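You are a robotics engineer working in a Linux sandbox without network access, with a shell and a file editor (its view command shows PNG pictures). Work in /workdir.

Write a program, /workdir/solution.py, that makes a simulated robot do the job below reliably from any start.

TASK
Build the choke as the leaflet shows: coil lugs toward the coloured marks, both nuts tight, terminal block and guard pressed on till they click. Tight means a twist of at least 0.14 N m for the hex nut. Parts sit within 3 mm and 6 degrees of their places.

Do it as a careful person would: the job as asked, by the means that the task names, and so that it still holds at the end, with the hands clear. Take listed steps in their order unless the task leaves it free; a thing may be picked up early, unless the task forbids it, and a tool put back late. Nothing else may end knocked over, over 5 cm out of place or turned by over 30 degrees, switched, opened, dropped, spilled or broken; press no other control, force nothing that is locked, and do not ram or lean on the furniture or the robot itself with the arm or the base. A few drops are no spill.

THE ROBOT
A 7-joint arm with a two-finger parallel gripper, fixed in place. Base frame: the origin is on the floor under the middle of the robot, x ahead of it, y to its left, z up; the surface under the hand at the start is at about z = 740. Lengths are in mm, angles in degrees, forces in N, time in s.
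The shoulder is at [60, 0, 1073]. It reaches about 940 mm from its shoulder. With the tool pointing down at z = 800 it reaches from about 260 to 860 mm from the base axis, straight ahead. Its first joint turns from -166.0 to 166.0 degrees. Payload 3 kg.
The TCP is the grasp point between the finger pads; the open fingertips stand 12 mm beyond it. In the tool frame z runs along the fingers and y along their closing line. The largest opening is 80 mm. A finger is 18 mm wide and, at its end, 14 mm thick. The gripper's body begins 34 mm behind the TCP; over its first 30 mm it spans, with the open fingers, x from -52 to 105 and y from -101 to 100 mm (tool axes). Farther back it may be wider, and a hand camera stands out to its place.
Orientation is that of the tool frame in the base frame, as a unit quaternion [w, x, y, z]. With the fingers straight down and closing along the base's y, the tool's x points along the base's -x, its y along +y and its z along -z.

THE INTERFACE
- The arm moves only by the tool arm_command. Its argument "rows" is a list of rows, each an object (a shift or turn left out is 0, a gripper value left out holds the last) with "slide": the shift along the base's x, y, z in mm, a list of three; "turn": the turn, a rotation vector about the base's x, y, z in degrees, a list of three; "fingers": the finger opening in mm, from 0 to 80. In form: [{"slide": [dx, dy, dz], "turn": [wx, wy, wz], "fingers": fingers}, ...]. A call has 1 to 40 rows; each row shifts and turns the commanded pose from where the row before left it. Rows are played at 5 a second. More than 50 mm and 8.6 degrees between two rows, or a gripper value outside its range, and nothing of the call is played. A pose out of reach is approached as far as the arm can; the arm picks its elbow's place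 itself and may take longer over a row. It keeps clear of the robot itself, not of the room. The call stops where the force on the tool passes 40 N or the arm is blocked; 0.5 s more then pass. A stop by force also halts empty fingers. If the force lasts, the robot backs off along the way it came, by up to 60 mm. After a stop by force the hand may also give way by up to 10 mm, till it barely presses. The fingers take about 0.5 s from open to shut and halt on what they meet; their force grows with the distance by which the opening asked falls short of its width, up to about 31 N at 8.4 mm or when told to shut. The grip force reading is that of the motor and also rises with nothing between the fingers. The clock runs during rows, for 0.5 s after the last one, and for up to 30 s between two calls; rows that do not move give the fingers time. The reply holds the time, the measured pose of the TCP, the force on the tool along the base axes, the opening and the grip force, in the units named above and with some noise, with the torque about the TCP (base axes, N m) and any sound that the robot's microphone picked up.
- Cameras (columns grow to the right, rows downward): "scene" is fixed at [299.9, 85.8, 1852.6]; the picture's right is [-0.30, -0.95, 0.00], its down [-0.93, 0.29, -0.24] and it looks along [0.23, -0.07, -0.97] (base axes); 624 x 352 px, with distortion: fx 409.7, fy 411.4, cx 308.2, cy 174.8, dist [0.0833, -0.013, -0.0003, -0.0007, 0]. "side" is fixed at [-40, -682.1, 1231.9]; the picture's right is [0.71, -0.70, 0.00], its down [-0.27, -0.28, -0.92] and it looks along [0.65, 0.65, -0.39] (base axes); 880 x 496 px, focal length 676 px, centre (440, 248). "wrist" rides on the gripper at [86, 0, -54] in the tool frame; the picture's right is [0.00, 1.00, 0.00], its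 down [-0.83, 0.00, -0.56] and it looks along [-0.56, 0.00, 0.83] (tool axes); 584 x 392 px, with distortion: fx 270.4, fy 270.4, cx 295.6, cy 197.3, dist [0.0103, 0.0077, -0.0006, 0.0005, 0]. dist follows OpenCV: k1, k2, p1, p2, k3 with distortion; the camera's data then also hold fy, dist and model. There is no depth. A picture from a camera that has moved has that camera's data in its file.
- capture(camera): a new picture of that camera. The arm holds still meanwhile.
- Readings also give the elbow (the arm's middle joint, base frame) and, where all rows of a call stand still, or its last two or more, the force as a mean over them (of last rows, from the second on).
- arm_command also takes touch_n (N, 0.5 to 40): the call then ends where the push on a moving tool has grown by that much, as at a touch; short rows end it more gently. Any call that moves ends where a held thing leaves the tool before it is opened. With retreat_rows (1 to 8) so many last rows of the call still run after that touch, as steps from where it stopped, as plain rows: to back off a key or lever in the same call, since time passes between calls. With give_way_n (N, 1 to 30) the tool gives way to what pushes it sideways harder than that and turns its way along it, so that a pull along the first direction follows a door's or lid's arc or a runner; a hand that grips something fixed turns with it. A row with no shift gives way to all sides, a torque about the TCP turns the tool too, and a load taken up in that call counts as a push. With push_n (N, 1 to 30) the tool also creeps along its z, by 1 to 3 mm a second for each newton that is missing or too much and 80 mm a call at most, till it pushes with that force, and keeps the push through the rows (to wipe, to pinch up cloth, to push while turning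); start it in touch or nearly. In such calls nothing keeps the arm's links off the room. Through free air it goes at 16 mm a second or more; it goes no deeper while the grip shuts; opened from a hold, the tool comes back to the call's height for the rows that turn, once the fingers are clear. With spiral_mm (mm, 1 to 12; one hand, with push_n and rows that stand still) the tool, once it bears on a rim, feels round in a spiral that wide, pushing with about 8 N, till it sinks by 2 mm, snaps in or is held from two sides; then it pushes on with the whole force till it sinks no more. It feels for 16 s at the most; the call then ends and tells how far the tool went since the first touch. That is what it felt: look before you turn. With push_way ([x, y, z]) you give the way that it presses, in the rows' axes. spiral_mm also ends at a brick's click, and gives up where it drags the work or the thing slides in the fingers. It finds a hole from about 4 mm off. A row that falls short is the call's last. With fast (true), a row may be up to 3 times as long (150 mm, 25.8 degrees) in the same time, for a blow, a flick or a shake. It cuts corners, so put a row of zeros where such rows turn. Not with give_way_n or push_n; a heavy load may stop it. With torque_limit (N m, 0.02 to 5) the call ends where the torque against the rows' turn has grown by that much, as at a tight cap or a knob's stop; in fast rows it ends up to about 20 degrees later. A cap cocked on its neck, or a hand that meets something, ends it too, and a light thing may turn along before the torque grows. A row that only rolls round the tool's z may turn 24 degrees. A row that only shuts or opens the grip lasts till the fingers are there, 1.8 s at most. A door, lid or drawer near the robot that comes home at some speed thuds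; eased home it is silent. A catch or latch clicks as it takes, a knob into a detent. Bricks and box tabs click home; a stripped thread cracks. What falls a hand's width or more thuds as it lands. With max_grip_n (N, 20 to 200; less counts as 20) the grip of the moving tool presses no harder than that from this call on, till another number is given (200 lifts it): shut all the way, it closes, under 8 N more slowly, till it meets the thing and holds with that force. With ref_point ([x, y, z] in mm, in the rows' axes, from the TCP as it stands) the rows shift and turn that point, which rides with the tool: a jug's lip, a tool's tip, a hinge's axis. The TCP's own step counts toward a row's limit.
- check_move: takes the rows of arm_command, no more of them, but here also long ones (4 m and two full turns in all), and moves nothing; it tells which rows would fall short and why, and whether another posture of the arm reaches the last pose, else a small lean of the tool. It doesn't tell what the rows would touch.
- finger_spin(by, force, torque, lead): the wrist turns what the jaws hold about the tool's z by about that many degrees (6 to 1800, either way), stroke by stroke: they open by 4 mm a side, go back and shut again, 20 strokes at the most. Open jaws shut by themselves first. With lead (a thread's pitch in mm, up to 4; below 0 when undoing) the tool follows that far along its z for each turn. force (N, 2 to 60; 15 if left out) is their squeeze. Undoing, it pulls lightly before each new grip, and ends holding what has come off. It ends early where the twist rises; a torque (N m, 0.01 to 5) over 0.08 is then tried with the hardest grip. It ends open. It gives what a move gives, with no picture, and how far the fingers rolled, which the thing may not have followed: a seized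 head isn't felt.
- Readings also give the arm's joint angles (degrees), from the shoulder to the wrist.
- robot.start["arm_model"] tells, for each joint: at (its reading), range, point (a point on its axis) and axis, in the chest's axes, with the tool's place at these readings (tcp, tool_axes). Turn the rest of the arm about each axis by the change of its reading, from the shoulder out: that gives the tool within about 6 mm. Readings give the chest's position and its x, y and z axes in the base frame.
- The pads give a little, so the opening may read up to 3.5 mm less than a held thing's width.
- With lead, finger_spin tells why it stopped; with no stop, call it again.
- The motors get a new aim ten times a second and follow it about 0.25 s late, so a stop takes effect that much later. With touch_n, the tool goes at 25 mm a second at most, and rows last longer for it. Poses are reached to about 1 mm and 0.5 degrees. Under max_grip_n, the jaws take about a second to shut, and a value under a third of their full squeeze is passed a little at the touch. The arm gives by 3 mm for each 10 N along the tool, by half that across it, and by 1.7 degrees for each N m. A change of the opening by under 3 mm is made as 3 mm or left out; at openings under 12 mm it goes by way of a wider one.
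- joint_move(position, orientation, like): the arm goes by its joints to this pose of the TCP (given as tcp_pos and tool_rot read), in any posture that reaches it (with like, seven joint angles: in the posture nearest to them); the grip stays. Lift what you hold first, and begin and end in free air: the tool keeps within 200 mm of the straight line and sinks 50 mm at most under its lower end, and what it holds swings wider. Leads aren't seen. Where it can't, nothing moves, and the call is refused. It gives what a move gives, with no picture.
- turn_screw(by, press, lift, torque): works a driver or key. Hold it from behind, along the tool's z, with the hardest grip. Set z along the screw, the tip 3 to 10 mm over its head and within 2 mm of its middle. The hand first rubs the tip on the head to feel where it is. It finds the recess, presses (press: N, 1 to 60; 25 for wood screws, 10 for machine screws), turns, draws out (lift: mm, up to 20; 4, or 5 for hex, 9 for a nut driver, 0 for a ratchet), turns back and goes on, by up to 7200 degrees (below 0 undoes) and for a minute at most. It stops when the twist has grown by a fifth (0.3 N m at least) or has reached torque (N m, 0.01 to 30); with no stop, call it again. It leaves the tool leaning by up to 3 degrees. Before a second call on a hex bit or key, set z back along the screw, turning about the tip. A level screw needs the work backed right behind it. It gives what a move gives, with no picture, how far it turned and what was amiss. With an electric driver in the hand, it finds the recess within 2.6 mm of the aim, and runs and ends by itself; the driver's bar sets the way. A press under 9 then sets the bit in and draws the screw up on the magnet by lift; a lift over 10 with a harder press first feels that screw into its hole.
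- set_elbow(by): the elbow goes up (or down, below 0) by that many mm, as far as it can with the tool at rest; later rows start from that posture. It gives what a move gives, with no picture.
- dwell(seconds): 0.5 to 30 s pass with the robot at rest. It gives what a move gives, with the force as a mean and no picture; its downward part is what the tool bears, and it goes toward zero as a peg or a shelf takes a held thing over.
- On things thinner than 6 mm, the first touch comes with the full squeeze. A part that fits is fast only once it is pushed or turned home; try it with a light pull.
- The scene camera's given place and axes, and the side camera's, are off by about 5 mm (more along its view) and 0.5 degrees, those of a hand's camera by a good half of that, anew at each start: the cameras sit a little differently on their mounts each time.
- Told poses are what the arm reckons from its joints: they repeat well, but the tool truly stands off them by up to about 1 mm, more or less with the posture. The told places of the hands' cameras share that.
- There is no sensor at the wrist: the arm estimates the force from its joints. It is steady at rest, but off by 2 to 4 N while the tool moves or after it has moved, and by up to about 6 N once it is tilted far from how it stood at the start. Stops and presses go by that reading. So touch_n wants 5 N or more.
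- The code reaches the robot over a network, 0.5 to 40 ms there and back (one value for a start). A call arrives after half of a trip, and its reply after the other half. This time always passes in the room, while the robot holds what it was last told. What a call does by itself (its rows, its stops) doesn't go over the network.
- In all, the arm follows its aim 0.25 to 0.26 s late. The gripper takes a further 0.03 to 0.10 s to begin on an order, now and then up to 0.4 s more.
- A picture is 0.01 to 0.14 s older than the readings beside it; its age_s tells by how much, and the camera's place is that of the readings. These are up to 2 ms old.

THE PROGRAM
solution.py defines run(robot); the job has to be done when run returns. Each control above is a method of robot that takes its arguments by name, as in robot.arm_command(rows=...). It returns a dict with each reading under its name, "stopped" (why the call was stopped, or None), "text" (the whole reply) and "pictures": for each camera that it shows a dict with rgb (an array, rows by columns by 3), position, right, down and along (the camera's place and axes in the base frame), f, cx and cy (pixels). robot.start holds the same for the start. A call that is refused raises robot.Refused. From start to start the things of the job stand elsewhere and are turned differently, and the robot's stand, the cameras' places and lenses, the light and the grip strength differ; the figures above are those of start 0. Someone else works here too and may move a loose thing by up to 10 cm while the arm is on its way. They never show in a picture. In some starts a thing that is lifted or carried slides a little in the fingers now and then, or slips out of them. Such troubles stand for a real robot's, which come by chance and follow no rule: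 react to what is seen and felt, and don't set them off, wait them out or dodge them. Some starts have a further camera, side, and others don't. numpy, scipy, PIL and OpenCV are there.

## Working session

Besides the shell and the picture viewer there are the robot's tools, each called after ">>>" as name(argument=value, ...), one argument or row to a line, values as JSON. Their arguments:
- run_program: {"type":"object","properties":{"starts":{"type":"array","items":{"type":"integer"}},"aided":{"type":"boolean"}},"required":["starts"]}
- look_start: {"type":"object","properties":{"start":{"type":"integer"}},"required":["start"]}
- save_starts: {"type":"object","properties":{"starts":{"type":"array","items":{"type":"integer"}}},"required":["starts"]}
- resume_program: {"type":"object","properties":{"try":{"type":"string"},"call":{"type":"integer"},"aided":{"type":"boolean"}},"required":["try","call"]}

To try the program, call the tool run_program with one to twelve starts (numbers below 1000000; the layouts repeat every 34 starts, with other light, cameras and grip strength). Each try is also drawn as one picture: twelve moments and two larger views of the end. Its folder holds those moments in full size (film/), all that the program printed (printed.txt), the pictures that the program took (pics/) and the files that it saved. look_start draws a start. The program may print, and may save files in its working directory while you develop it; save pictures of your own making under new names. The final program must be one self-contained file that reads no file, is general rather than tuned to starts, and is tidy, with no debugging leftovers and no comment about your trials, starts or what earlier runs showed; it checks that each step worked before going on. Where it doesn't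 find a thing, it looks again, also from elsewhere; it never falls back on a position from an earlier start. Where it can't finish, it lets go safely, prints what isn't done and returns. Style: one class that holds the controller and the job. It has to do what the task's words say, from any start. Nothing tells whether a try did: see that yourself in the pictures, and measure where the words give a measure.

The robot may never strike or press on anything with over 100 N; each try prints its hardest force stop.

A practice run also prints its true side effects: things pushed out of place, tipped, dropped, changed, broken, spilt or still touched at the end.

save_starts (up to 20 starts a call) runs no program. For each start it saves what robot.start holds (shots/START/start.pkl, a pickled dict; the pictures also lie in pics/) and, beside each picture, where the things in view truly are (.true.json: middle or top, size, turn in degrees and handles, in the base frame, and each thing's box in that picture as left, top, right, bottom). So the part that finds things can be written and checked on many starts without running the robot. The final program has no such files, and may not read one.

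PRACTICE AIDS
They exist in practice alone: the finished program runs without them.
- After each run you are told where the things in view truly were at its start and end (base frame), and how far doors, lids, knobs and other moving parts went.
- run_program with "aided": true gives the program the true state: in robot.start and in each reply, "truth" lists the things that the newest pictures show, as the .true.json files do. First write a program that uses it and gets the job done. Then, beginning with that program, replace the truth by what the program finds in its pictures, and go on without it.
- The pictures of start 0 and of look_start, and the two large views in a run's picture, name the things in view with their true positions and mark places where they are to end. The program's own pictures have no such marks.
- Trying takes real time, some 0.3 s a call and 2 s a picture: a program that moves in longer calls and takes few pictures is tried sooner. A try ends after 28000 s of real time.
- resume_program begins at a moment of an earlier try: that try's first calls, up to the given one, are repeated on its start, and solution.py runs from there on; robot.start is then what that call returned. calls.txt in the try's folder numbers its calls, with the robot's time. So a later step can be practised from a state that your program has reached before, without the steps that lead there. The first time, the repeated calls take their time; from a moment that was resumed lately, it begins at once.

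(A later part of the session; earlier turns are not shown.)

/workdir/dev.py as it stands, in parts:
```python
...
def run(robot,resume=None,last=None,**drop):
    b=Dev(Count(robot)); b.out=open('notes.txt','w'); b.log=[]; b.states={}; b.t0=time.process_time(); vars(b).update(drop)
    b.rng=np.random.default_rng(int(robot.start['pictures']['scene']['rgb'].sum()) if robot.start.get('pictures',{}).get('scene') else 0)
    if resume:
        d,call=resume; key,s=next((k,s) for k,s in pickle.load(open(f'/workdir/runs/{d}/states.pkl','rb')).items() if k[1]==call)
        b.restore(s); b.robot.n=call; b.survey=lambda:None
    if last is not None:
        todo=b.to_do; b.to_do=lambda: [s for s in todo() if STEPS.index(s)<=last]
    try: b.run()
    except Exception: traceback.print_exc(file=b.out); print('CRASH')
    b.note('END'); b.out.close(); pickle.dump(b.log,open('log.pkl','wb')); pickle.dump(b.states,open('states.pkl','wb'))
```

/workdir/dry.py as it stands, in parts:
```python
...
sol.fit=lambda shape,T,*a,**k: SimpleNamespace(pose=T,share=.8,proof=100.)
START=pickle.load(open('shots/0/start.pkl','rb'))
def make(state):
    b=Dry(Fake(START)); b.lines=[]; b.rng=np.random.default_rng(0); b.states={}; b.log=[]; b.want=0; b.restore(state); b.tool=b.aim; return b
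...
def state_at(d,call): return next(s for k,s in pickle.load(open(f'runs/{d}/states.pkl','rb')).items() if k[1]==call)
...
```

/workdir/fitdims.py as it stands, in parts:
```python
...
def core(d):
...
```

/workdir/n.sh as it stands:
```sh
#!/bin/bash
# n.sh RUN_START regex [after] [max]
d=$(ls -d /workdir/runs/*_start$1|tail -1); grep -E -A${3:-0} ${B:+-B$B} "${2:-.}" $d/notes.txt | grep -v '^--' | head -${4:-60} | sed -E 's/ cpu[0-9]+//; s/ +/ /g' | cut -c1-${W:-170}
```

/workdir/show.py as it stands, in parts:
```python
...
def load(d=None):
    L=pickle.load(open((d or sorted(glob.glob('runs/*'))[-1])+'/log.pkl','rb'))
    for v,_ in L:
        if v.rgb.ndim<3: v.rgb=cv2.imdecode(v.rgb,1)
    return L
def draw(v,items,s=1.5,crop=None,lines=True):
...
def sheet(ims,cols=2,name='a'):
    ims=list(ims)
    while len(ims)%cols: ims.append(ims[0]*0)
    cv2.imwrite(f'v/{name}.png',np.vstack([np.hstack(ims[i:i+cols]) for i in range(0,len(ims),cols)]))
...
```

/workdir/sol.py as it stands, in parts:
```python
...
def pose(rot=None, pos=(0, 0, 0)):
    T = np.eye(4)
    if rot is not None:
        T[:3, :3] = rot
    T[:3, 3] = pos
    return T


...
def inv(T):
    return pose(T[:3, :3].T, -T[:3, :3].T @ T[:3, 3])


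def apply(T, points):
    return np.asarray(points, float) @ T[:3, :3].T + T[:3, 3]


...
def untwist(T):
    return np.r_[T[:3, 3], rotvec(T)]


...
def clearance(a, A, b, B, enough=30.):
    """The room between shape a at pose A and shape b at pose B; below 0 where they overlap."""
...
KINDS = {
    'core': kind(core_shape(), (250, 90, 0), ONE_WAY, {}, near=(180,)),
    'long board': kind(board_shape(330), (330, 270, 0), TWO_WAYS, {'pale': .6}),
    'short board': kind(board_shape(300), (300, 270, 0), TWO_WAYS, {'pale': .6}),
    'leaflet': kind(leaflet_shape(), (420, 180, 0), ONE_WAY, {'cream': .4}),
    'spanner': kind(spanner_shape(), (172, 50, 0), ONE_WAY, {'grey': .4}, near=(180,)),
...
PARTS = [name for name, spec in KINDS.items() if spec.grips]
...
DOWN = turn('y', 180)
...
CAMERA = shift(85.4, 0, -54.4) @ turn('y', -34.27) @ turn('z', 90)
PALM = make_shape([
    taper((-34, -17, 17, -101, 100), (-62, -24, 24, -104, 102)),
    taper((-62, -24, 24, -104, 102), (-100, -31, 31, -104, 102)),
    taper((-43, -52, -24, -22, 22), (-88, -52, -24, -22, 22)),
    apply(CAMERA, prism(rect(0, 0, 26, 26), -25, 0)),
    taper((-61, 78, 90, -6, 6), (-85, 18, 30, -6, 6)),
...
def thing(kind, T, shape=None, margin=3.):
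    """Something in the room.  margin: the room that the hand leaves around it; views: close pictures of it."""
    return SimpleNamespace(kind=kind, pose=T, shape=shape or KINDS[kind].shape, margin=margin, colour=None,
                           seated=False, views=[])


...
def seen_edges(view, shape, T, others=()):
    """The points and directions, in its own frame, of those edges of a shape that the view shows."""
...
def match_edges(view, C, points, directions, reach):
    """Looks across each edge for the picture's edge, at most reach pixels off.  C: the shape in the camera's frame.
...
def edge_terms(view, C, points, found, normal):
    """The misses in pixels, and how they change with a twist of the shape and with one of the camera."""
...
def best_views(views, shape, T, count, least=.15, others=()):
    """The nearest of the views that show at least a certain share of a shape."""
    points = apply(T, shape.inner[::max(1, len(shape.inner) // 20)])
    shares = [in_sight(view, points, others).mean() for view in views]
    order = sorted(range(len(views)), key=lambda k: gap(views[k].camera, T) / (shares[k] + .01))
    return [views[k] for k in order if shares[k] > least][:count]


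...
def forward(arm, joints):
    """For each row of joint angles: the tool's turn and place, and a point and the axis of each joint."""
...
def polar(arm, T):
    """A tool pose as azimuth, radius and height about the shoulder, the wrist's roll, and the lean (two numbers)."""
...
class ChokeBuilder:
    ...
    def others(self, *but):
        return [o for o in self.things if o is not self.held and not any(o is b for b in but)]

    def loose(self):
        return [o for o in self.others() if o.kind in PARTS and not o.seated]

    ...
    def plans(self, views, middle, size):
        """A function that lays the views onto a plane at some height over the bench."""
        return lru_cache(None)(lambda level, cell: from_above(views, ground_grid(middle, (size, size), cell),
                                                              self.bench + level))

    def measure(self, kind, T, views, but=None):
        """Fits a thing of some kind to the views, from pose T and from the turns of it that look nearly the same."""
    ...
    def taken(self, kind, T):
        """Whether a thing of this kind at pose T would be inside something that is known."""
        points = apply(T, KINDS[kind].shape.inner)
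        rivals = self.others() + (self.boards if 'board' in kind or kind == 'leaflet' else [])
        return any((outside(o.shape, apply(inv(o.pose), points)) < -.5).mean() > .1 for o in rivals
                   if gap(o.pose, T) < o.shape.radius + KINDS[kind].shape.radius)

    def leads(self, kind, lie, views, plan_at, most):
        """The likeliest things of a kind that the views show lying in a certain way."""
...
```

View /workdir/v/a.png

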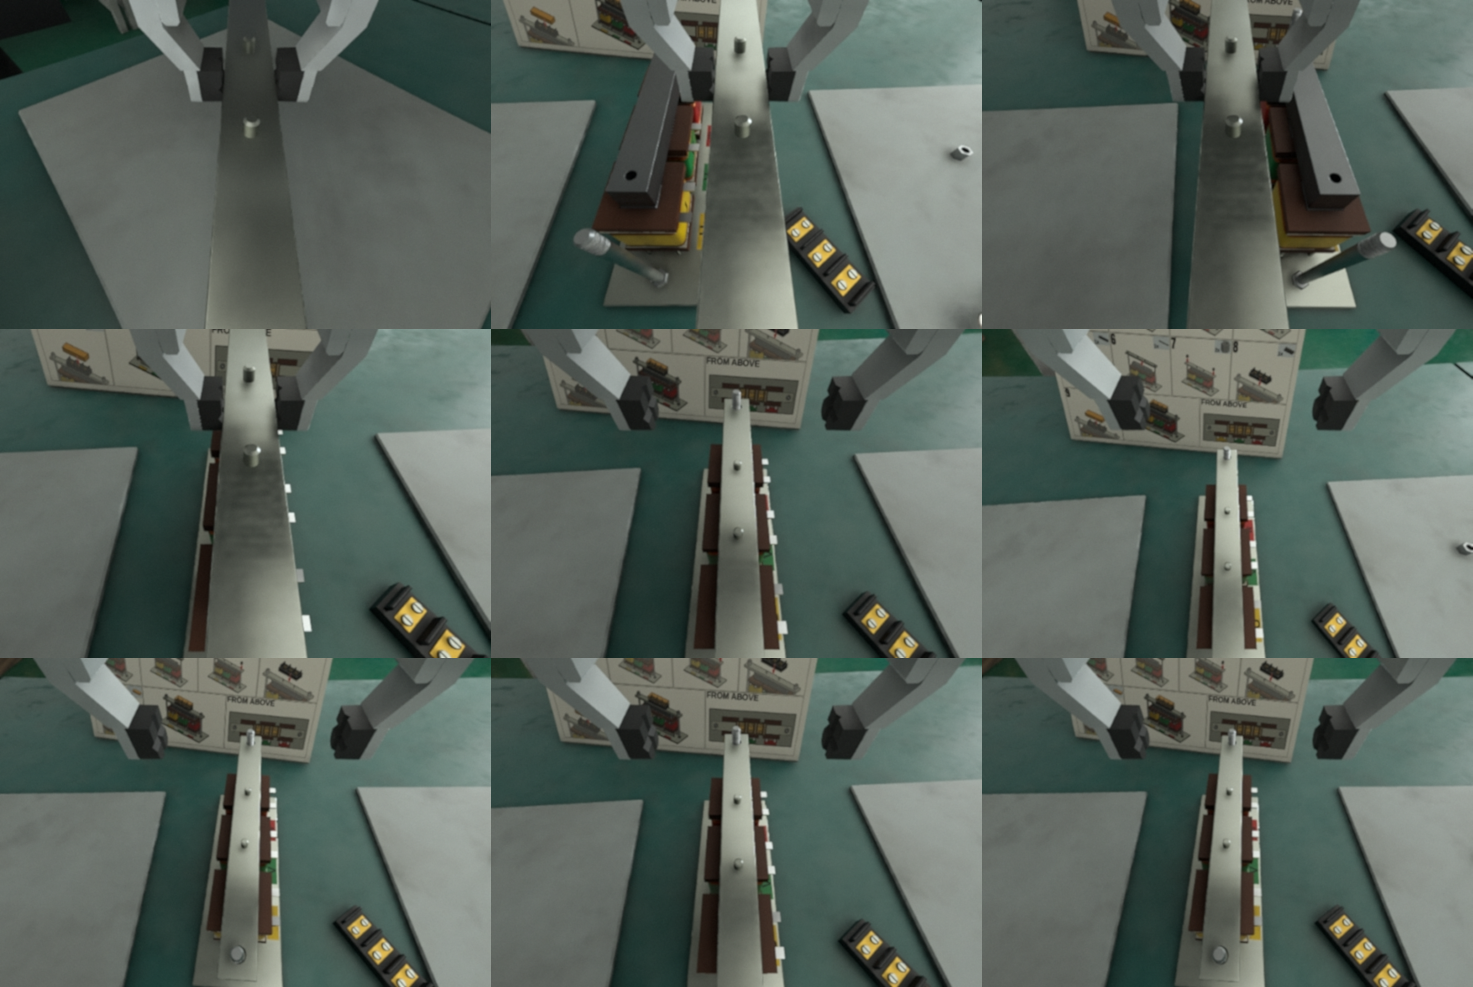

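```bash
cd /workdir && W=150 ./n.sh 31 "seated|insert" 0 24 | tail -12; grep -nE "stop|SETB|push|move|grip|heard" runs/022_start31/notes.txt | awk -F: '$1>250' | sed -E 's/ cpu[0-9]+//; s/ +/ /g' | cut -c1-170 | tail -32 | head -32
```

```text
350 c210 v63 insert upper collar at the yellow mark [ 0.63 0.18 -0.05 0.1 -0.19 -0.02] lift 0.00 (-0.30 1.10 3.80)
354 c214 v64 seated [ 0.61 0.23 -0.77 1.37 -2.58 0.24] 0.79 0.79
500 c301 v91 insert upper collar at the green mark [ 0.13 0.65 -0.48 -0.01 -0.11 0.15] lift 0.00 (-0.20 0.20 2.70)
504 c305 v92 seated [ 0.4 0.29 -0.92 0.75 -1.31 0.28] 0.87 0.87
567 c344 v102 insert upper collar at the red mark [ 0.77 0.18 0.28 -0.12 0.17 -0.17] lift 0.00 (0.30 0.50 0.60)
570 c348 v103 seated [-0.29 -0.71 -0.36 -0.01 -2.26 -0.39] 0.62 0.62
649 c387 v117 insert iron yoke [ 0.35 0.21 1.06 0.04 -0.28 0.04] lift 0 (-0.40 0.60 -5.90)
653 c391 v118 seated [-0.15 -0.02 2.28 0.25 1.08 -0.25] 0.69 0.69
874 c499 v151 insert clamp bar [-0.33 -0.32 1.37 0.07 0.14 -0.09] lift 0 (1.90 -2.30 -2.80)
878 c503 v152 seated [-0.42 -0.67 3.17 -0.65 0.8 -0.07] 0.70 0.70
884 c509 v154 seated [-0.22 -1.01 3.32 -4.72 0.51 -0.04] 0.65 0.65
893 c517 v156 seated [-0.34 -0.82 3.33 -3.47 0.6 -0.02] 0.68 0.68
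493:2084 c994 v359 SETBACK no bar could be taken
511:2180 c1037 v380 move bar None
512:2180 c1037 v380 move bar None
513:2180 c1037 v380 push bar None
517:2222 c1043 v383 move nut (13 0 27 [0. 0. 1.] [-28.98 608.78 762. 28.98 0. -0. ])
519:2232 c1049 v384 grip 12.40 42.50
524:2254 c1061 v387 move bar None
525:2254 c1061 v387 move bar None
526:2254 c1061 v387 push bar None
530:2296 c1067 v390 move nut (13 0 27 [0. 0. 1.] [-28.98 608.78 762. 28.98 0. -0. ])
532:2306 c1073 v391 grip 12.40 43.20
537:2328 c1085 v394 move bar None
538:2328 c1085 v394 move bar None
539:2328 c1085 v394 push bar None
543:2370 c1091 v397 move nut (13 0 27 [0. 0. 1.] [-28.98 608.78 762. 28.98 0. -0. ])
545:2380 c1097 v398 grip 12.40 43.10
550:2402 c1109 v401 move bar None
551:2402 c1109 v401 move bar None
552:2402 c1109 v401 push bar None
556:2444 c1115 v404 move nut (13 0 27 [0. 0. 1.] [-28.98 608.78 762. 28.98 0. -0. ])
558:2454 c1121 v405 grip 12.40 42.90
563:2476 c1133 v408 move bar None
564:2476 c1133 v408 move bar None
565:2476 c1133 v408 push bar None
569:2518 c1139 v411 move nut (13 0 27 [0. 0. 1.] [-28.98 608.78 762. 28.98 0. -0. ])
571:2528 c1145 v412 grip 12.40 43.70
572:2537 c1151 v412 SETBACK no bar could be taken
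600:2719 c1222 v445 move bar None
601:2719 c1222 v445 move bar None
602:2719 c1222 v445 push bar (False [-28.79 0.69 -15.69 -98.26 1.48 -1. ] [-16.56 678.36 761.99 195.18 -0. 0. ])
603:2728 c1225 v446 stop stopped in row 9: changed by as much as was asked [ 710.5 -193.4 788.9] (-1.00 1.10 0.60) [ -46. 53. 35. 93. -39. 47. -173.]
604:2728 c1225 v446 SETBACK the fingers met something beside the bar
```

```bash
cd /workdir && export OMP_NUM_THREADS=1 && W=200 ./n.sh 20 "passed its" 0 10; cat > x.py <<'E'
from dry import *
np.set_printoptions(suppress=True,precision=1,linewidth=200)
b=make(state_at('022_start20',538))
for o in b.boards+b.things:
    if not o.seated: print(o.kind,untwist(o.pose)[[0,1,2,5]])
q=np.array([[-34.,1,-25,159,-3,38,-184],[-56,1,-4,158,-3,39,-184]])
R,p,pts,ax=forward(b.arm,q); print(p,R[0],pts[0],b.arm.range)
T=pose(R[0],p[0])
for o in b.ground+b.things: 
    c=clearance(PALM,T,o.shape,o.pose,100)
    if c<100: print(o.kind,c)
print(apply(T,CAMERA[:3,3]),polar(b.arm,T))
E
python x.py; ls runs/022_start20/film | head -20
```

```text
830 c541 v134 stop stopped in row 33: passed its limit at 91 N (the readings are from after the stop) [ 219.3 -277.6 832.9] (0.10 -0.40 1.80) [ -34. 1. -25. 159. -3. 38. -184.]
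860 c551 v137 stop stopped in row 25: passed its limit at 80 N (the readings are from after the stop) [ 218.5 -276.7 833.2] (-0.20 0.30 1.00) [ -45. 1. -14. 158. -3. 39. -184.]
890 c561 v140 stop stopped in row 33: passed its limit at 65 N (the readings are from after the stop) [ 219.4 -275.3 833.6] (-0.20 -0.30 0.90) [ -56. 1. -4. 158. -3. 39. -184.]
923 c572 v143 stop stopped in row 2: passed its limit at 140 N (the readings are from after the stop) [ 220.1 -274.4 831.7] (-1.30 0.20 0.90) [ -59. 1. -0. 159. -3. 37. -184.]
955 c583 v146 stop stopped in row 25: passed its limit at 52 N (the readings are from after the stop) [ 218.6 -277.7 833.1] (0.30 -1.20 0.60) [ -38. 1. -22. 159. -3. 38. -184.]
985 c593 v149 stop stopped in row 33: passed its limit at 52 N (the readings are from after the stop) [ 217.3 -275.9 832.1] (0.10 -0.30 1.40) [ -49. 1. -10. 159. -3. 38. -184.]
1020 c604 v152 stop stopped in row 2: passed its limit at 116 N (the readings are from after the stop) [ 219.8 -276.5 833.5] (0.40 1.10 0.10) [ -54. 1. -6. 159. -3. 39. -184.]
1051 c615 v155 stop stopped in row 25: passed its limit at 65 N (the readings are from after the stop) [ 217.8 -277.4 831.9] (-0.10 0.70 1.00) [ -37. 1. -23. 159. -3. 38. -185.]
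long board [ 164.  -485.8  739.9  134.8]
short board [563.3 -63.6 739.9 133.5]
core [ 387.6 -297.2  739.6 -136.5]
leaflet [ 516.  -508.4  740.  -135.7]
spanner [  74.  -392.8  747.9   44.6]
block [ 208.2 -263.4  747.5  127.4]
guard [ 139.4 -450.3  755.9  140.6]
[[ 219.2 -274.3  831.4]
 [ 218.2 -281.   834.6]] [[ 0.6 -0.8 -0.2]
 [-0.8 -0.6  0.2]
 [-0.3  0.  -1. ]] [[  59.9    0.  1073. ]
 [  59.9    0.  1073. ]
 [  64.4   -3.  1388.9]
 [ 107.   -73.8 1387.7]
 [ 212.7 -254.6 1055.4]
 [ 212.7 -254.6 1055.4]
 [ 238.2 -298.5  926.5]] [[-164.  164.]
 [ -99.   99.]
 [-164.  164.]
 [   6.  174.]
 [-164.  164.]
 [ -33.  179.]
 [-209.  119.]]
long board 70.3882881369982
plate 73.12311120832315
core 1.7526698184984966
spanner 85.68515008161282
block 81.93953047940172
guard 80.58721410996063
collar 82.32511194196188
collar 79.08624724984016
collar 52.694337210661374
coil 54.41046446406383
coil 54.42459428111515
coil 19.06525274926726
collar 54.591613526729844
collar 54.32865897149307
collar 17.36468921339196
yoke 29.96166760334993
bar -1.2685018760242173
nut -0.7527431952368522
[ 279.1 -351.8  856.8] [-59.9 317.1 831.4 187.5  -2.6  17.8]
00_0s.png
01_39s.png
02_87s.png
03_121s.png
04_175s.png
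05_250s.png
06_346s.png
07_477s.png
08_660s.png
09_771s.png
10_912s.png
11_1056s.png
```

```bash
cd /workdir && grep -E "stop|SETB|push bar \(|heard|gone" runs/022_start31/notes.txt | awk '$1>900 && $1<2100' | sed -E 's/ cpu[0-9]+//; s/ +/ /g' | cut -c1-190 | head -20; python - <<'E'
import cv2,glob,numpy as np
fs=sorted(glob.glob('runs/022_start31/film/*'))[6:]
print(fs)
ims=[cv2.resize(cv2.imread(f),(480,300)) for f in fs]
cv2.imwrite('v/a.png',np.vstack([np.hstack(ims[:3]),np.hstack(ims[3:6])]))
E
```

```text
1005 c559 v174 gone bar [ 573.92 -197.63 759.17]
1096 c601 v189 push bar (False [ 0. 48. -18.52 -100.96 0.45 -0.37] [-21.07 601.97 761.99 111.06 0. 0. ])
1108 c605 v190 stop stopped in row 7: changed by as much as was asked [ 621.5 -202.9 762.6] (0.30 -1.60 -0.20) [ -21. 38. 1. 115. -1. 27. -109.]
1198 c643 v208 SETBACK no bar could be taken
1586 c776 v259 gone bar [ 622.87 -193.49 762.01]
1616 c794 v263 SETBACK no bar could be taken
1869 c896 v311 SETBACK no bar could be taken
2084 c994 v359 SETBACK no bar could be taken
['runs/022_start31/film/06_890s.png', 'runs/022_start31/film/07_1103s.png', 'runs/022_start31/film/08_1397s.png', 'runs/022_start31/film/09_1756s.png', 'runs/022_start31/film/10_2436s.png', 'runs/022_start31/film/11_2734s.png']
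```

View /workdir/v/a.png

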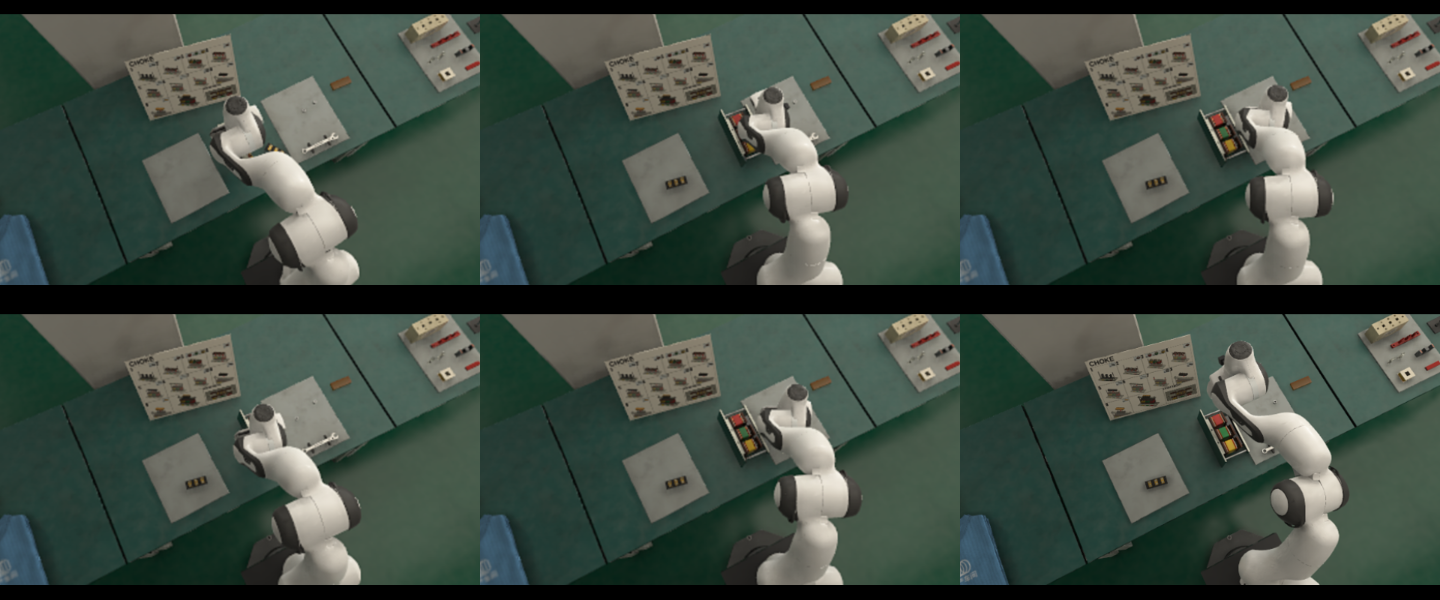

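```bash
cd /workdir && awk '$1>=884 && $1<=1012' runs/022_start31/notes.txt | grep -v inspect | sed -E 's/ cpu[0-9]+//; s/ +/ /g' | cut -c1-170; python - <<'E'
from show import *
L=load('runs/022_start31')
ims=[draw(*L[i],s=.5,lines=False) for i in range(156,176)]
for i,im in enumerate(ims): cv2.putText(im,str(156+i),(5,20),0,.7,(0,255,255),2)
sheet(ims,5)
P=next(T for k,T,h in L[156][1] if k=='core')
for i in range(156,166): print(i,untwist(inv(P)@L[i][0].tool@inv(DOWN)).round())
E
```

```text
884 c509 v154 seated [-0.22 -1.01 3.32 -4.72 0.51 -0.04] 0.65 0.65
893 c517 v156 seated [-0.34 -0.82 3.33 -3.47 0.6 -0.02] 0.68 0.68
898 c520 v156 SETBACK the clamp bar is not on its seat
901 c523 v156 STEP clamp bar
913 c529 v159 fallen bar ()
913 c529 v159 fallen bar ()
913 c529 v159 fallen bar (([ 193. -164. 143. -77. -146. 11.] 0.80 0.32) ([ 163. -118. 152. -77. -146. 11.] 0.66 0.28))
962 c541 v165 found bar None [628.23 -37.38 755.23 5.98 179.65 -0.04] 0.47 0.24
984 c551 v170 found bar None [627.31 -37.54 755.57 6.07 179.5 0.14] 0.46 0.24
998 c557 v173 direct None
998 c557 v173 move bar None
998 c557 v173 move bar None
998 c557 v173 push bar None
1005 c559 v174 gone bar [ 573.92 -197.63 759.17]
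156 [-27.  -2. 226.  -0.  -0.   3.]
157 [-33. 100. 188.  -9. -12. -71.]
158 [ 27.   1. 220.  -1.  30.   3.]
159 [ -21. -104.  188.    9.  -12.   78.]
160 [ 174. -197.  269.    0.   -0.   60.]
161 [-30. -39. 152.   0.   0. -11.]
162 [-31. -46. 153.  -0.  -0.  -1.]
163 [   6.  -48.  221.   21.   16. -105.]
164 [ 33. -47. 220.   1.  30.  -1.]
165 [ -3. -81. 218.  -6.   9.  73.]
```

View /workdir/v/a.png

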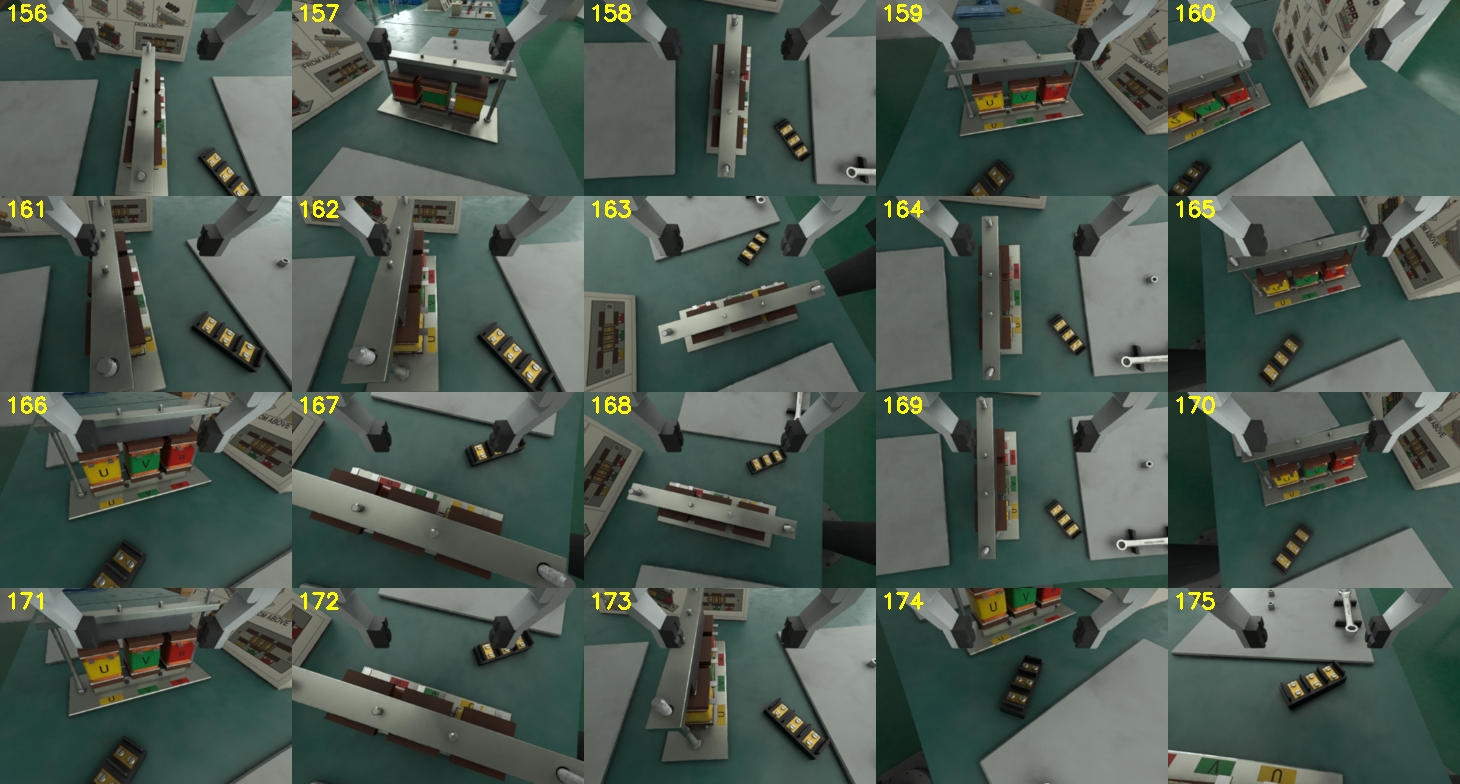

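```bash
cd /workdir && for s in 21 25 33; do B=3 W=150 ./n.sh $s "yoke was not held" 0; done; echo; B=2 W=200 ./n.sh 21 "arm was stopped" 0; for s in 24 25; do B=2 W=150 ./n.sh $s "fingers missed" 2; done; echo; B=7 W=190 ./n.sh 19 "caught" 0;  B=7 W=190 ./n.sh 23 "caught" 0; B=5 W=190 ./n.sh 22 "met something" 0; B=2 W=190 ./n.sh 1 "passed its" 1
```

```text
552 c318 v92 before grasp [ 0.05 0.01 0.02 -0. -0.04 0.05] 0.78
558 c322 v92 grip 23.90 33.10
560 c324 v93 in hand [ 0.32 0.13 1. -0.05 -1.96 0.12] 0.60
572 c329 v93 SETBACK the yoke was not held so that it could go on
566 c343 v94 in hand [-0.02 -0.04 -0.21 0.02 0.02 -0.04] 0.69
568 c345 v95 in hand [-0. 0.04 0.27 0.06 0.11 0.09] 0.72
568 c345 v95 guide [ 0.18 -0.14 -0.11 0. -0. 0. ] 0.77
577 c350 v95 SETBACK the yoke was not held so that it could go on
572 c334 v95 grip 24.00 36.00
574 c336 v96 in hand [ 0.45 0.38 1.04 0.05 -2.23 0.36] 0.67
583 c339 v96 stop stopped in row 6: changed by as much as was asked [316.7 493.6 765.2] (0.50 0.00 -3.50) [ 46. 37. 18. 117. -34. 40. -30.]
585 c341 v96 SETBACK the yoke was not held so that it could go on

118 c71 v25 in hand [-0.19 0.08 0.12 -0.42 0. -0.06] 0.62
120 c72 v25 stop None [303.7 184.8 873.9] (0.70 -1.00 2.30) [ 46. -17. -15. 174. -79. 19. -60.]
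120 c72 v25 SETBACK the arm was stopped on its way
488 c299 v92 before grasp [-1.4 -0.11 0.03 0.16 -0.03 0.07] 0.49
493 c303 v92 grip 24.00 35.20
493 c303 v92 SETBACK the fingers missed the yoke
498 c306 v92 STEP iron yoke
500 c307 v92 posture [-28. 34. 31. 106. 10. 19. -49.] [ -3. 31. 4. 103. 40. 25. -68.] [ 0.67 -0.06 0.4 0.1 -0.04 0.02] None
301 c182 v54 before grasp [ 0.06 -0.01 -0.04 -0.02 -0.08 0.04] 0.90
306 c186 v54 grip 0.00 28.60
306 c186 v54 SETBACK the fingers missed the coil
311 c189 v54 STEP red coil
315 c191 v55 inspect coil red [ 69.71 -33.32 -0.57 0.25 0.25 0.2 ] 0.87 ((1.00 0.52) (-1.00 0.22) (-0.00 0.12))

211 c128 v42 in hand [-0.07 -0.01 0.01 -0.08 0.07 -0.05] 0.68
212 c129 v42 settle [ 0.32 0.18 0.84 -0.17 -0. -0.07]
214 c130 v42 settle [ 0.12 -0.32 -0.66 -0.17 -0. -0.07]
215 c131 v42 settle [-0.28 0.78 -0.26 0.23 -0.09 0.21]
216 c132 v42 settle [ 0.02 -0.32 0.34 0.23 -0.09 0.21]
218 c133 v42 stop stopped in row 3: changed by as much as was asked [602.1 4.6 873.3] (1.60 0.80 -0.70) [ -35. 30. 39. 113. -23. 63. -172.]
218 c133 v42 insert yellow coil [ 0.48 0.12 53.76 -0.23 0.09 -0.21] lift 35.29 (1.60 0.80 -0.70)
218 c133 v42 SETBACK the coil caught on its way down
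656 c381 v110 settle [ 0.54 0.32 0.07 -0.04 0.15 0.31]
657 c382 v110 settle [-0.66 0.02 0.27 0.18 -0.38 -0.2 ]
658 c383 v110 settle [-0.36 0.02 -0.23 -0.14 0.11 -0.21]
660 c384 v110 stop stopped in row 3: changed by as much as was asked [ 391.6 -372.7 891.3] (0.00 -0.10 -3.30) [-52. 9. 4. 138. -1. 33. -91.]
660 c384 v110 insert clamp bar [ 0.46 -0.12 26.23 0.14 -0.11 0.21] lift 0 (0.00 -0.10 -3.30)
664 c385 v110 stop stopped in row 3: it sank and bears again, or is held from two sides [ 388.6 -371.7 875. ] (0.30 0.70 -2.50) [-50. 10. 2. 139. -6. 30. -86.]
664 c385 v110 spiral [-2.54 0.88 9.93 -1.92 1.67 -0.27] 0]] stopped in row 3: it sank and bears again, or is held from two sides; the commanded pose is now the measured one
664 c385 v110 SETBACK the bar caught on its way down
750 c478 v122 direct None
750 c478 v122 move nut (15 32 29 [-0. -0. 1.] [ 70. 560.68 764.83 80. 32.5 -5.73])
754 c480 v123 before grasp [ 0.39 -0.47 0.03 -0.14 -0.36 -0. ] 0.67
758 c483 v123 stop stopped in row 4: changed by as much as was asked [482.3 162.2 762.8] (0.10 -0.60 1.70) [ -4. 28. 18. 137. 46. 32. 36.]
760 c485 v123 stop stopped in row 4: changed by as much as was asked [481.9 162.4 762.4] (0.20 -0.30 1.30) [ -4. 28. 18. 137. 46. 32. 36.]
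761 c486 v123 SETBACK the fingers met something beside the nut
776 c495 v126 move nut (15 32 29 [-0. -0. 1.] [ 69.87 560.45 764.83 80.13 32.51 -5.66])
779 c496 v126 posture [-27. 18. 43. 145. -30. 24. -50.] [ 20. 12. 1. 147. -1. 21. -70.] [ 0.43 0.35 0.02 -0.08 0.24 -0.03] None
785 c498 v127 before grasp [ 0.04 0.01 0. 0.02 -0.01 0.01] 0.63
788 c501 v127 stop stopped in row 4: changed by as much as was asked [482.3 163.2 762.6] (1.70 -1.60 2.10) [ 16. 27. -2. 135. 58. 39. 29.]
790 c503 v127 stop stopped in row 4: changed by as much as was asked [482.4 162.9 762.5] (0.20 -0.80 3.00) [ 16. 27. -2. 135. 58. 39. 29.]
791 c504 v127 SETBACK the fingers met something beside the nut
942 c602 v149 direct (32 0 46 2.33)
952 c604 v150 before grasp [ 0.05 -0.05 0.08 -0.02 0.01 -0.01] 0.59
957 c607 v150 stop stopped in row 6: passed its limit at 41 N (the readings are from after the stop) [ 143.8 -406.2 752.3] (0.10 1.10 0.50) [ -87. 23. 5. 150. -18. 8. -174.]
958 c608 v150 grip 31.70 40.20
```

```bash
cd /workdir && W=170 ./n.sh 22 "^79[0-9] |^80[0-9] |^81[0-9] " 0 14; B=2 W=170 ./n.sh 19 "passed its" 1; python - <<'E'
from show import *
L=load('runs/022_start22')
sheet([draw(*L[i],s=1.2) for i in (122,123,127,131)],2)
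E
```

```text
790 c503 v127 stop stopped in row 4: changed by as much as was asked [482.4 162.9 762.5] (0.20 -0.80 3.00) [ 16. 27. -2. 135. 58. 39. 29.]
791 c504 v127 SETBACK the fingers met something beside the nut
796 c507 v127 STEP nut at the red end
803 c509 v128 inspect nut None [-0.37 0.24 0.48 0.01 -0.13 -0.03] 0.55 ((-0.00 0.19) (-0.00 0.19))
808 c511 v129 inspect nut None [ 0.13 -0.41 -0.32 -0.04 0.03 0.02] 0.61 ((0.00 0.47))
811 c513 v130 inspect nut None [ 0.02 0.09 0.01 -0. 0.2 0.03] 0.61 ((0.00 0.73) (0.00 0.73))
811 c513 v130 direct None
811 c513 v130 move nut (15 32 29 [-0. -0. 1.] [ 69.85 560.42 764.83 80.15 32.51 -5.64])
816 c515 v131 before grasp [ 0.14 0.11 -0.15 -0.11 0.91 -0.01] 0.64
842 c558 v137 direct (32 0 46 1.56)
847 c560 v138 before grasp [ 0.03 -0.18 -0.04 -0.06 0.06 0.06] 0.72
852 c564 v138 stop stopped in row 1: passed its limit at 49 N (the readings are from after the stop) [ 453.4 -186.8 760.6] (0.20 -1.40 0.30) [ -18. 23. -5. 147. 11. 10. -
853 c565 v138 grip 31.50 40.80
```

View /workdir/v/a.png

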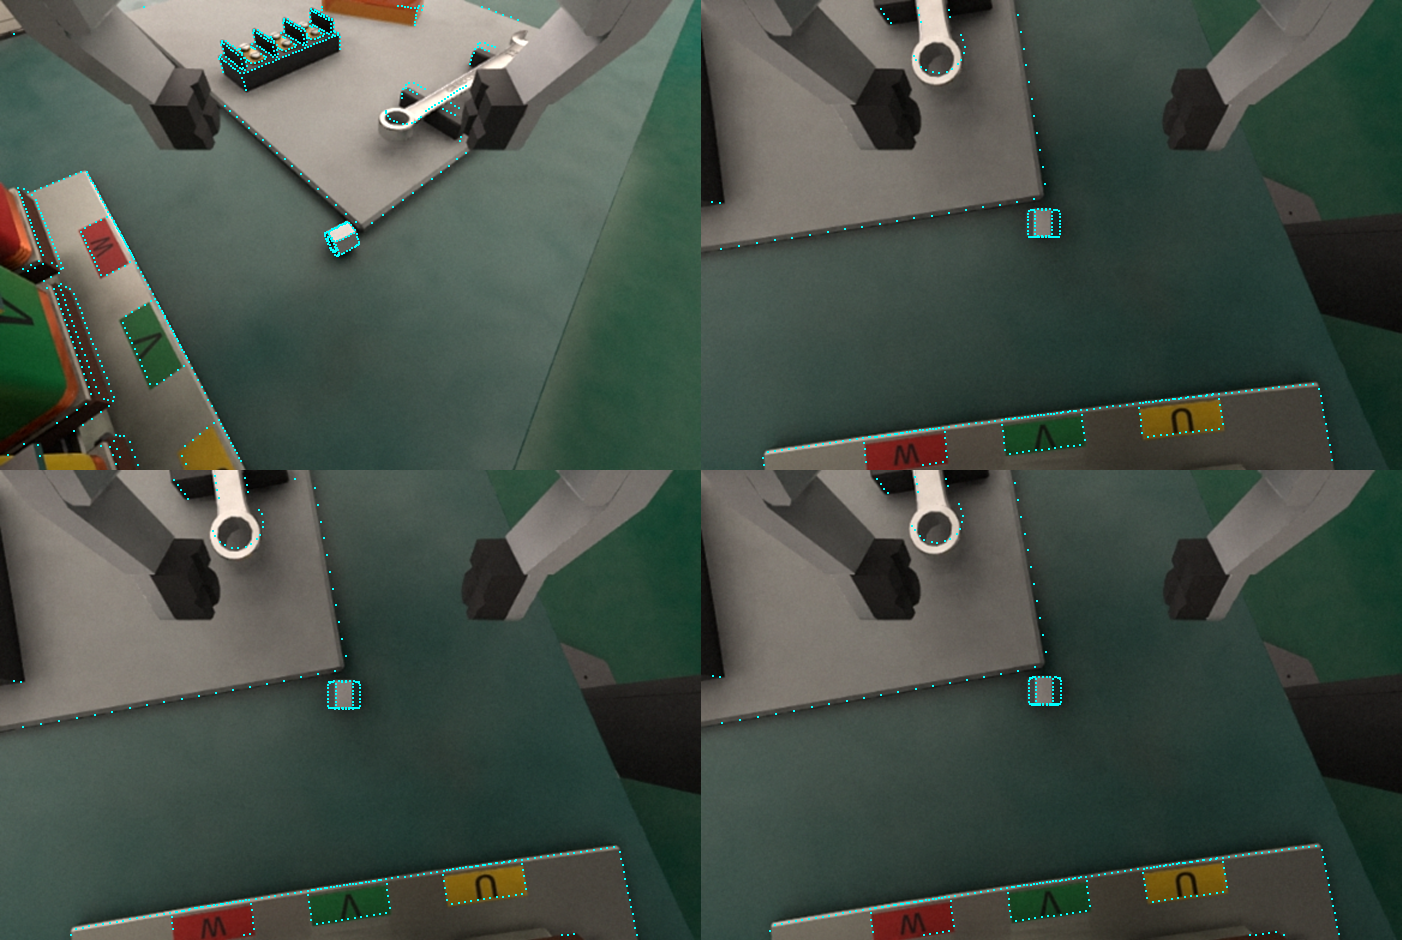

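```bash
cd /workdir && export OMP_NUM_THREADS=1 OPENBLAS_NUM_THREADS=1
cat > ph.py <<'E'
from show import *
import sol,pickle
from multiprocessing import Pool
class R: pass
r=R(); r.start=pickle.load(open('shots/0/start.pkl','rb'))
class B(ChokeBuilder):
    def note(self,*w): pass
def groups(b,o,V,but=None):
    H=[];D=[]
    for v in best_views(V,o.shape,o.pose,3):
        P,d=seen_edges(v,o.shape,o.pose,b.others(but))
        if len(P)>8:
            C=inv(v.camera)@o.pose; f,n,pl=match_edges(v,C,P,d,1.5); m=edge_terms(v,C,P,f,n)[0]; H.append(pl*np.exp(-(m/.8)**2)); D.append(np.abs(d[:,0])>.95)
    H,D=np.concatenate(H),np.concatenate(D)
    return H.mean(),H[D].mean() if D.sum()>5 else 1,H[~D].mean() if (~D).sum()>5 else 1
def one(d):
    L=pickle.load(open(d+'/log.pkl','rb')); s=list(pickle.load(open(d+'/states.pkl','rb')).values())[0]
    k=next(i for i,(v,T) in enumerate(L) if len(T)>15); V=[v for v,_ in L[:k-5]][-11:]
    for v in V: v.rgb=cv2.imdecode(v.rgb,1); v.camera=v.told@s['mount']
    b=B(r); b.grey=s['grey']; b.things=[thing(o['kind'],o['pose']) for o in s['things']]; b.core=b.things[0]; b.boards=[thing(o['kind'],o['pose']) for o in s['ground']]
    out=[]
    for q in b.loose():
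        o=b.measure(q.kind,q.pose,V,but=q)
        if o.share: out.append((1,o.kind,o.proof,*groups(b,o,V,q)))
    pa=b.plans(V,b.core.pose[:3,3],1400)
    for k in PARTS:
        for lie in KINDS[k].lies[:3]:
            for o in b.leads(k,lie,V,pa,2):
                if not b.taken(k,o.pose): out.append((0,k,o.proof,*groups(b,o,V),d[9:],tuple((inv(b.core.pose)@o.pose)[:3,3].round())))
    return out
A=sum(Pool(2).map(one,sorted(glob.glob('runs/02[12]_*'))),[]); pickle.dump(A,open('v/ph.pkl','wb'))
np.set_printoptions(suppress=True,precision=2,linewidth=200)
for k in PARTS:
    for t in (1,0):
        X=np.array([a[2:6] for a in A if a[0]==t and a[1]==k])
        if len(X): print(k,'true' if t else 'FALSE',len(X),'proof,share,along,across',*(np.percentile(X,p,0) for p in ((0,5,50) if t else (50,90,100))))
E
time python ph.py
```

```text
coil true 72 proof,share,along,across [0.09 0.45 0.37 0.33] [0.51 0.49 0.47 0.49] [1.   0.74 0.72 0.75]
coil FALSE 26 proof,share,along,across [0.22 0.5  0.53 0.53] [0.28 0.64 0.71 0.69] [0.38 0.98 0.98 0.98]
collar true 143 proof,share,along,across [0.15 0.41 0.33 0.29] [0.4  0.49 0.47 0.45] [0.93 0.7  0.71 0.7 ]
bar true 24 proof,share,along,across [0.23 0.53 0.56 0.4 ] [0.46 0.57 0.57 0.46] [0.96 0.75 0.8  0.66]
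bar FALSE 47 proof,share,along,across [0.3  0.44 0.49 0.18] [0.39 0.5  0.63 0.29] [0.5  0.58 0.66 0.36]
yoke true 24 proof,share,along,across [0.19 0.42 0.48 0.12] [0.21 0.46 0.56 0.16] [0.84 0.7  0.72 0.64]
yoke FALSE 27 proof,share,along,across [0.3  0.49 0.53 0.39] [0.51 0.63 0.68 0.57] [1.09 0.84 0.83 0.86]
block true 24 proof,share,along,across [0.33 0.39 0.37 0.37] [0.5  0.47 0.42 0.38] [0.85 0.65 0.7  0.62]
guard true 24 proof,share,along,across [0.37 0.45 0.52 0.31] [0.52 0.54 0.55 0.32] [0.95 0.71 0.73 0.69]
nut true 47 proof,share,along,across [0.39 0.44 0.46 0.39] [0.41 0.45 0.52 0.44] [0.79 0.65 0.76 0.63]
nut FALSE 1 proof,share,along,across [0.22 0.74 0.96 0.69] [0.22 0.74 0.96 0.69] [0.22 0.74 0.96 0.69]
real	2m50.917s
user	5m30.960s
sys	0m2.904s
```

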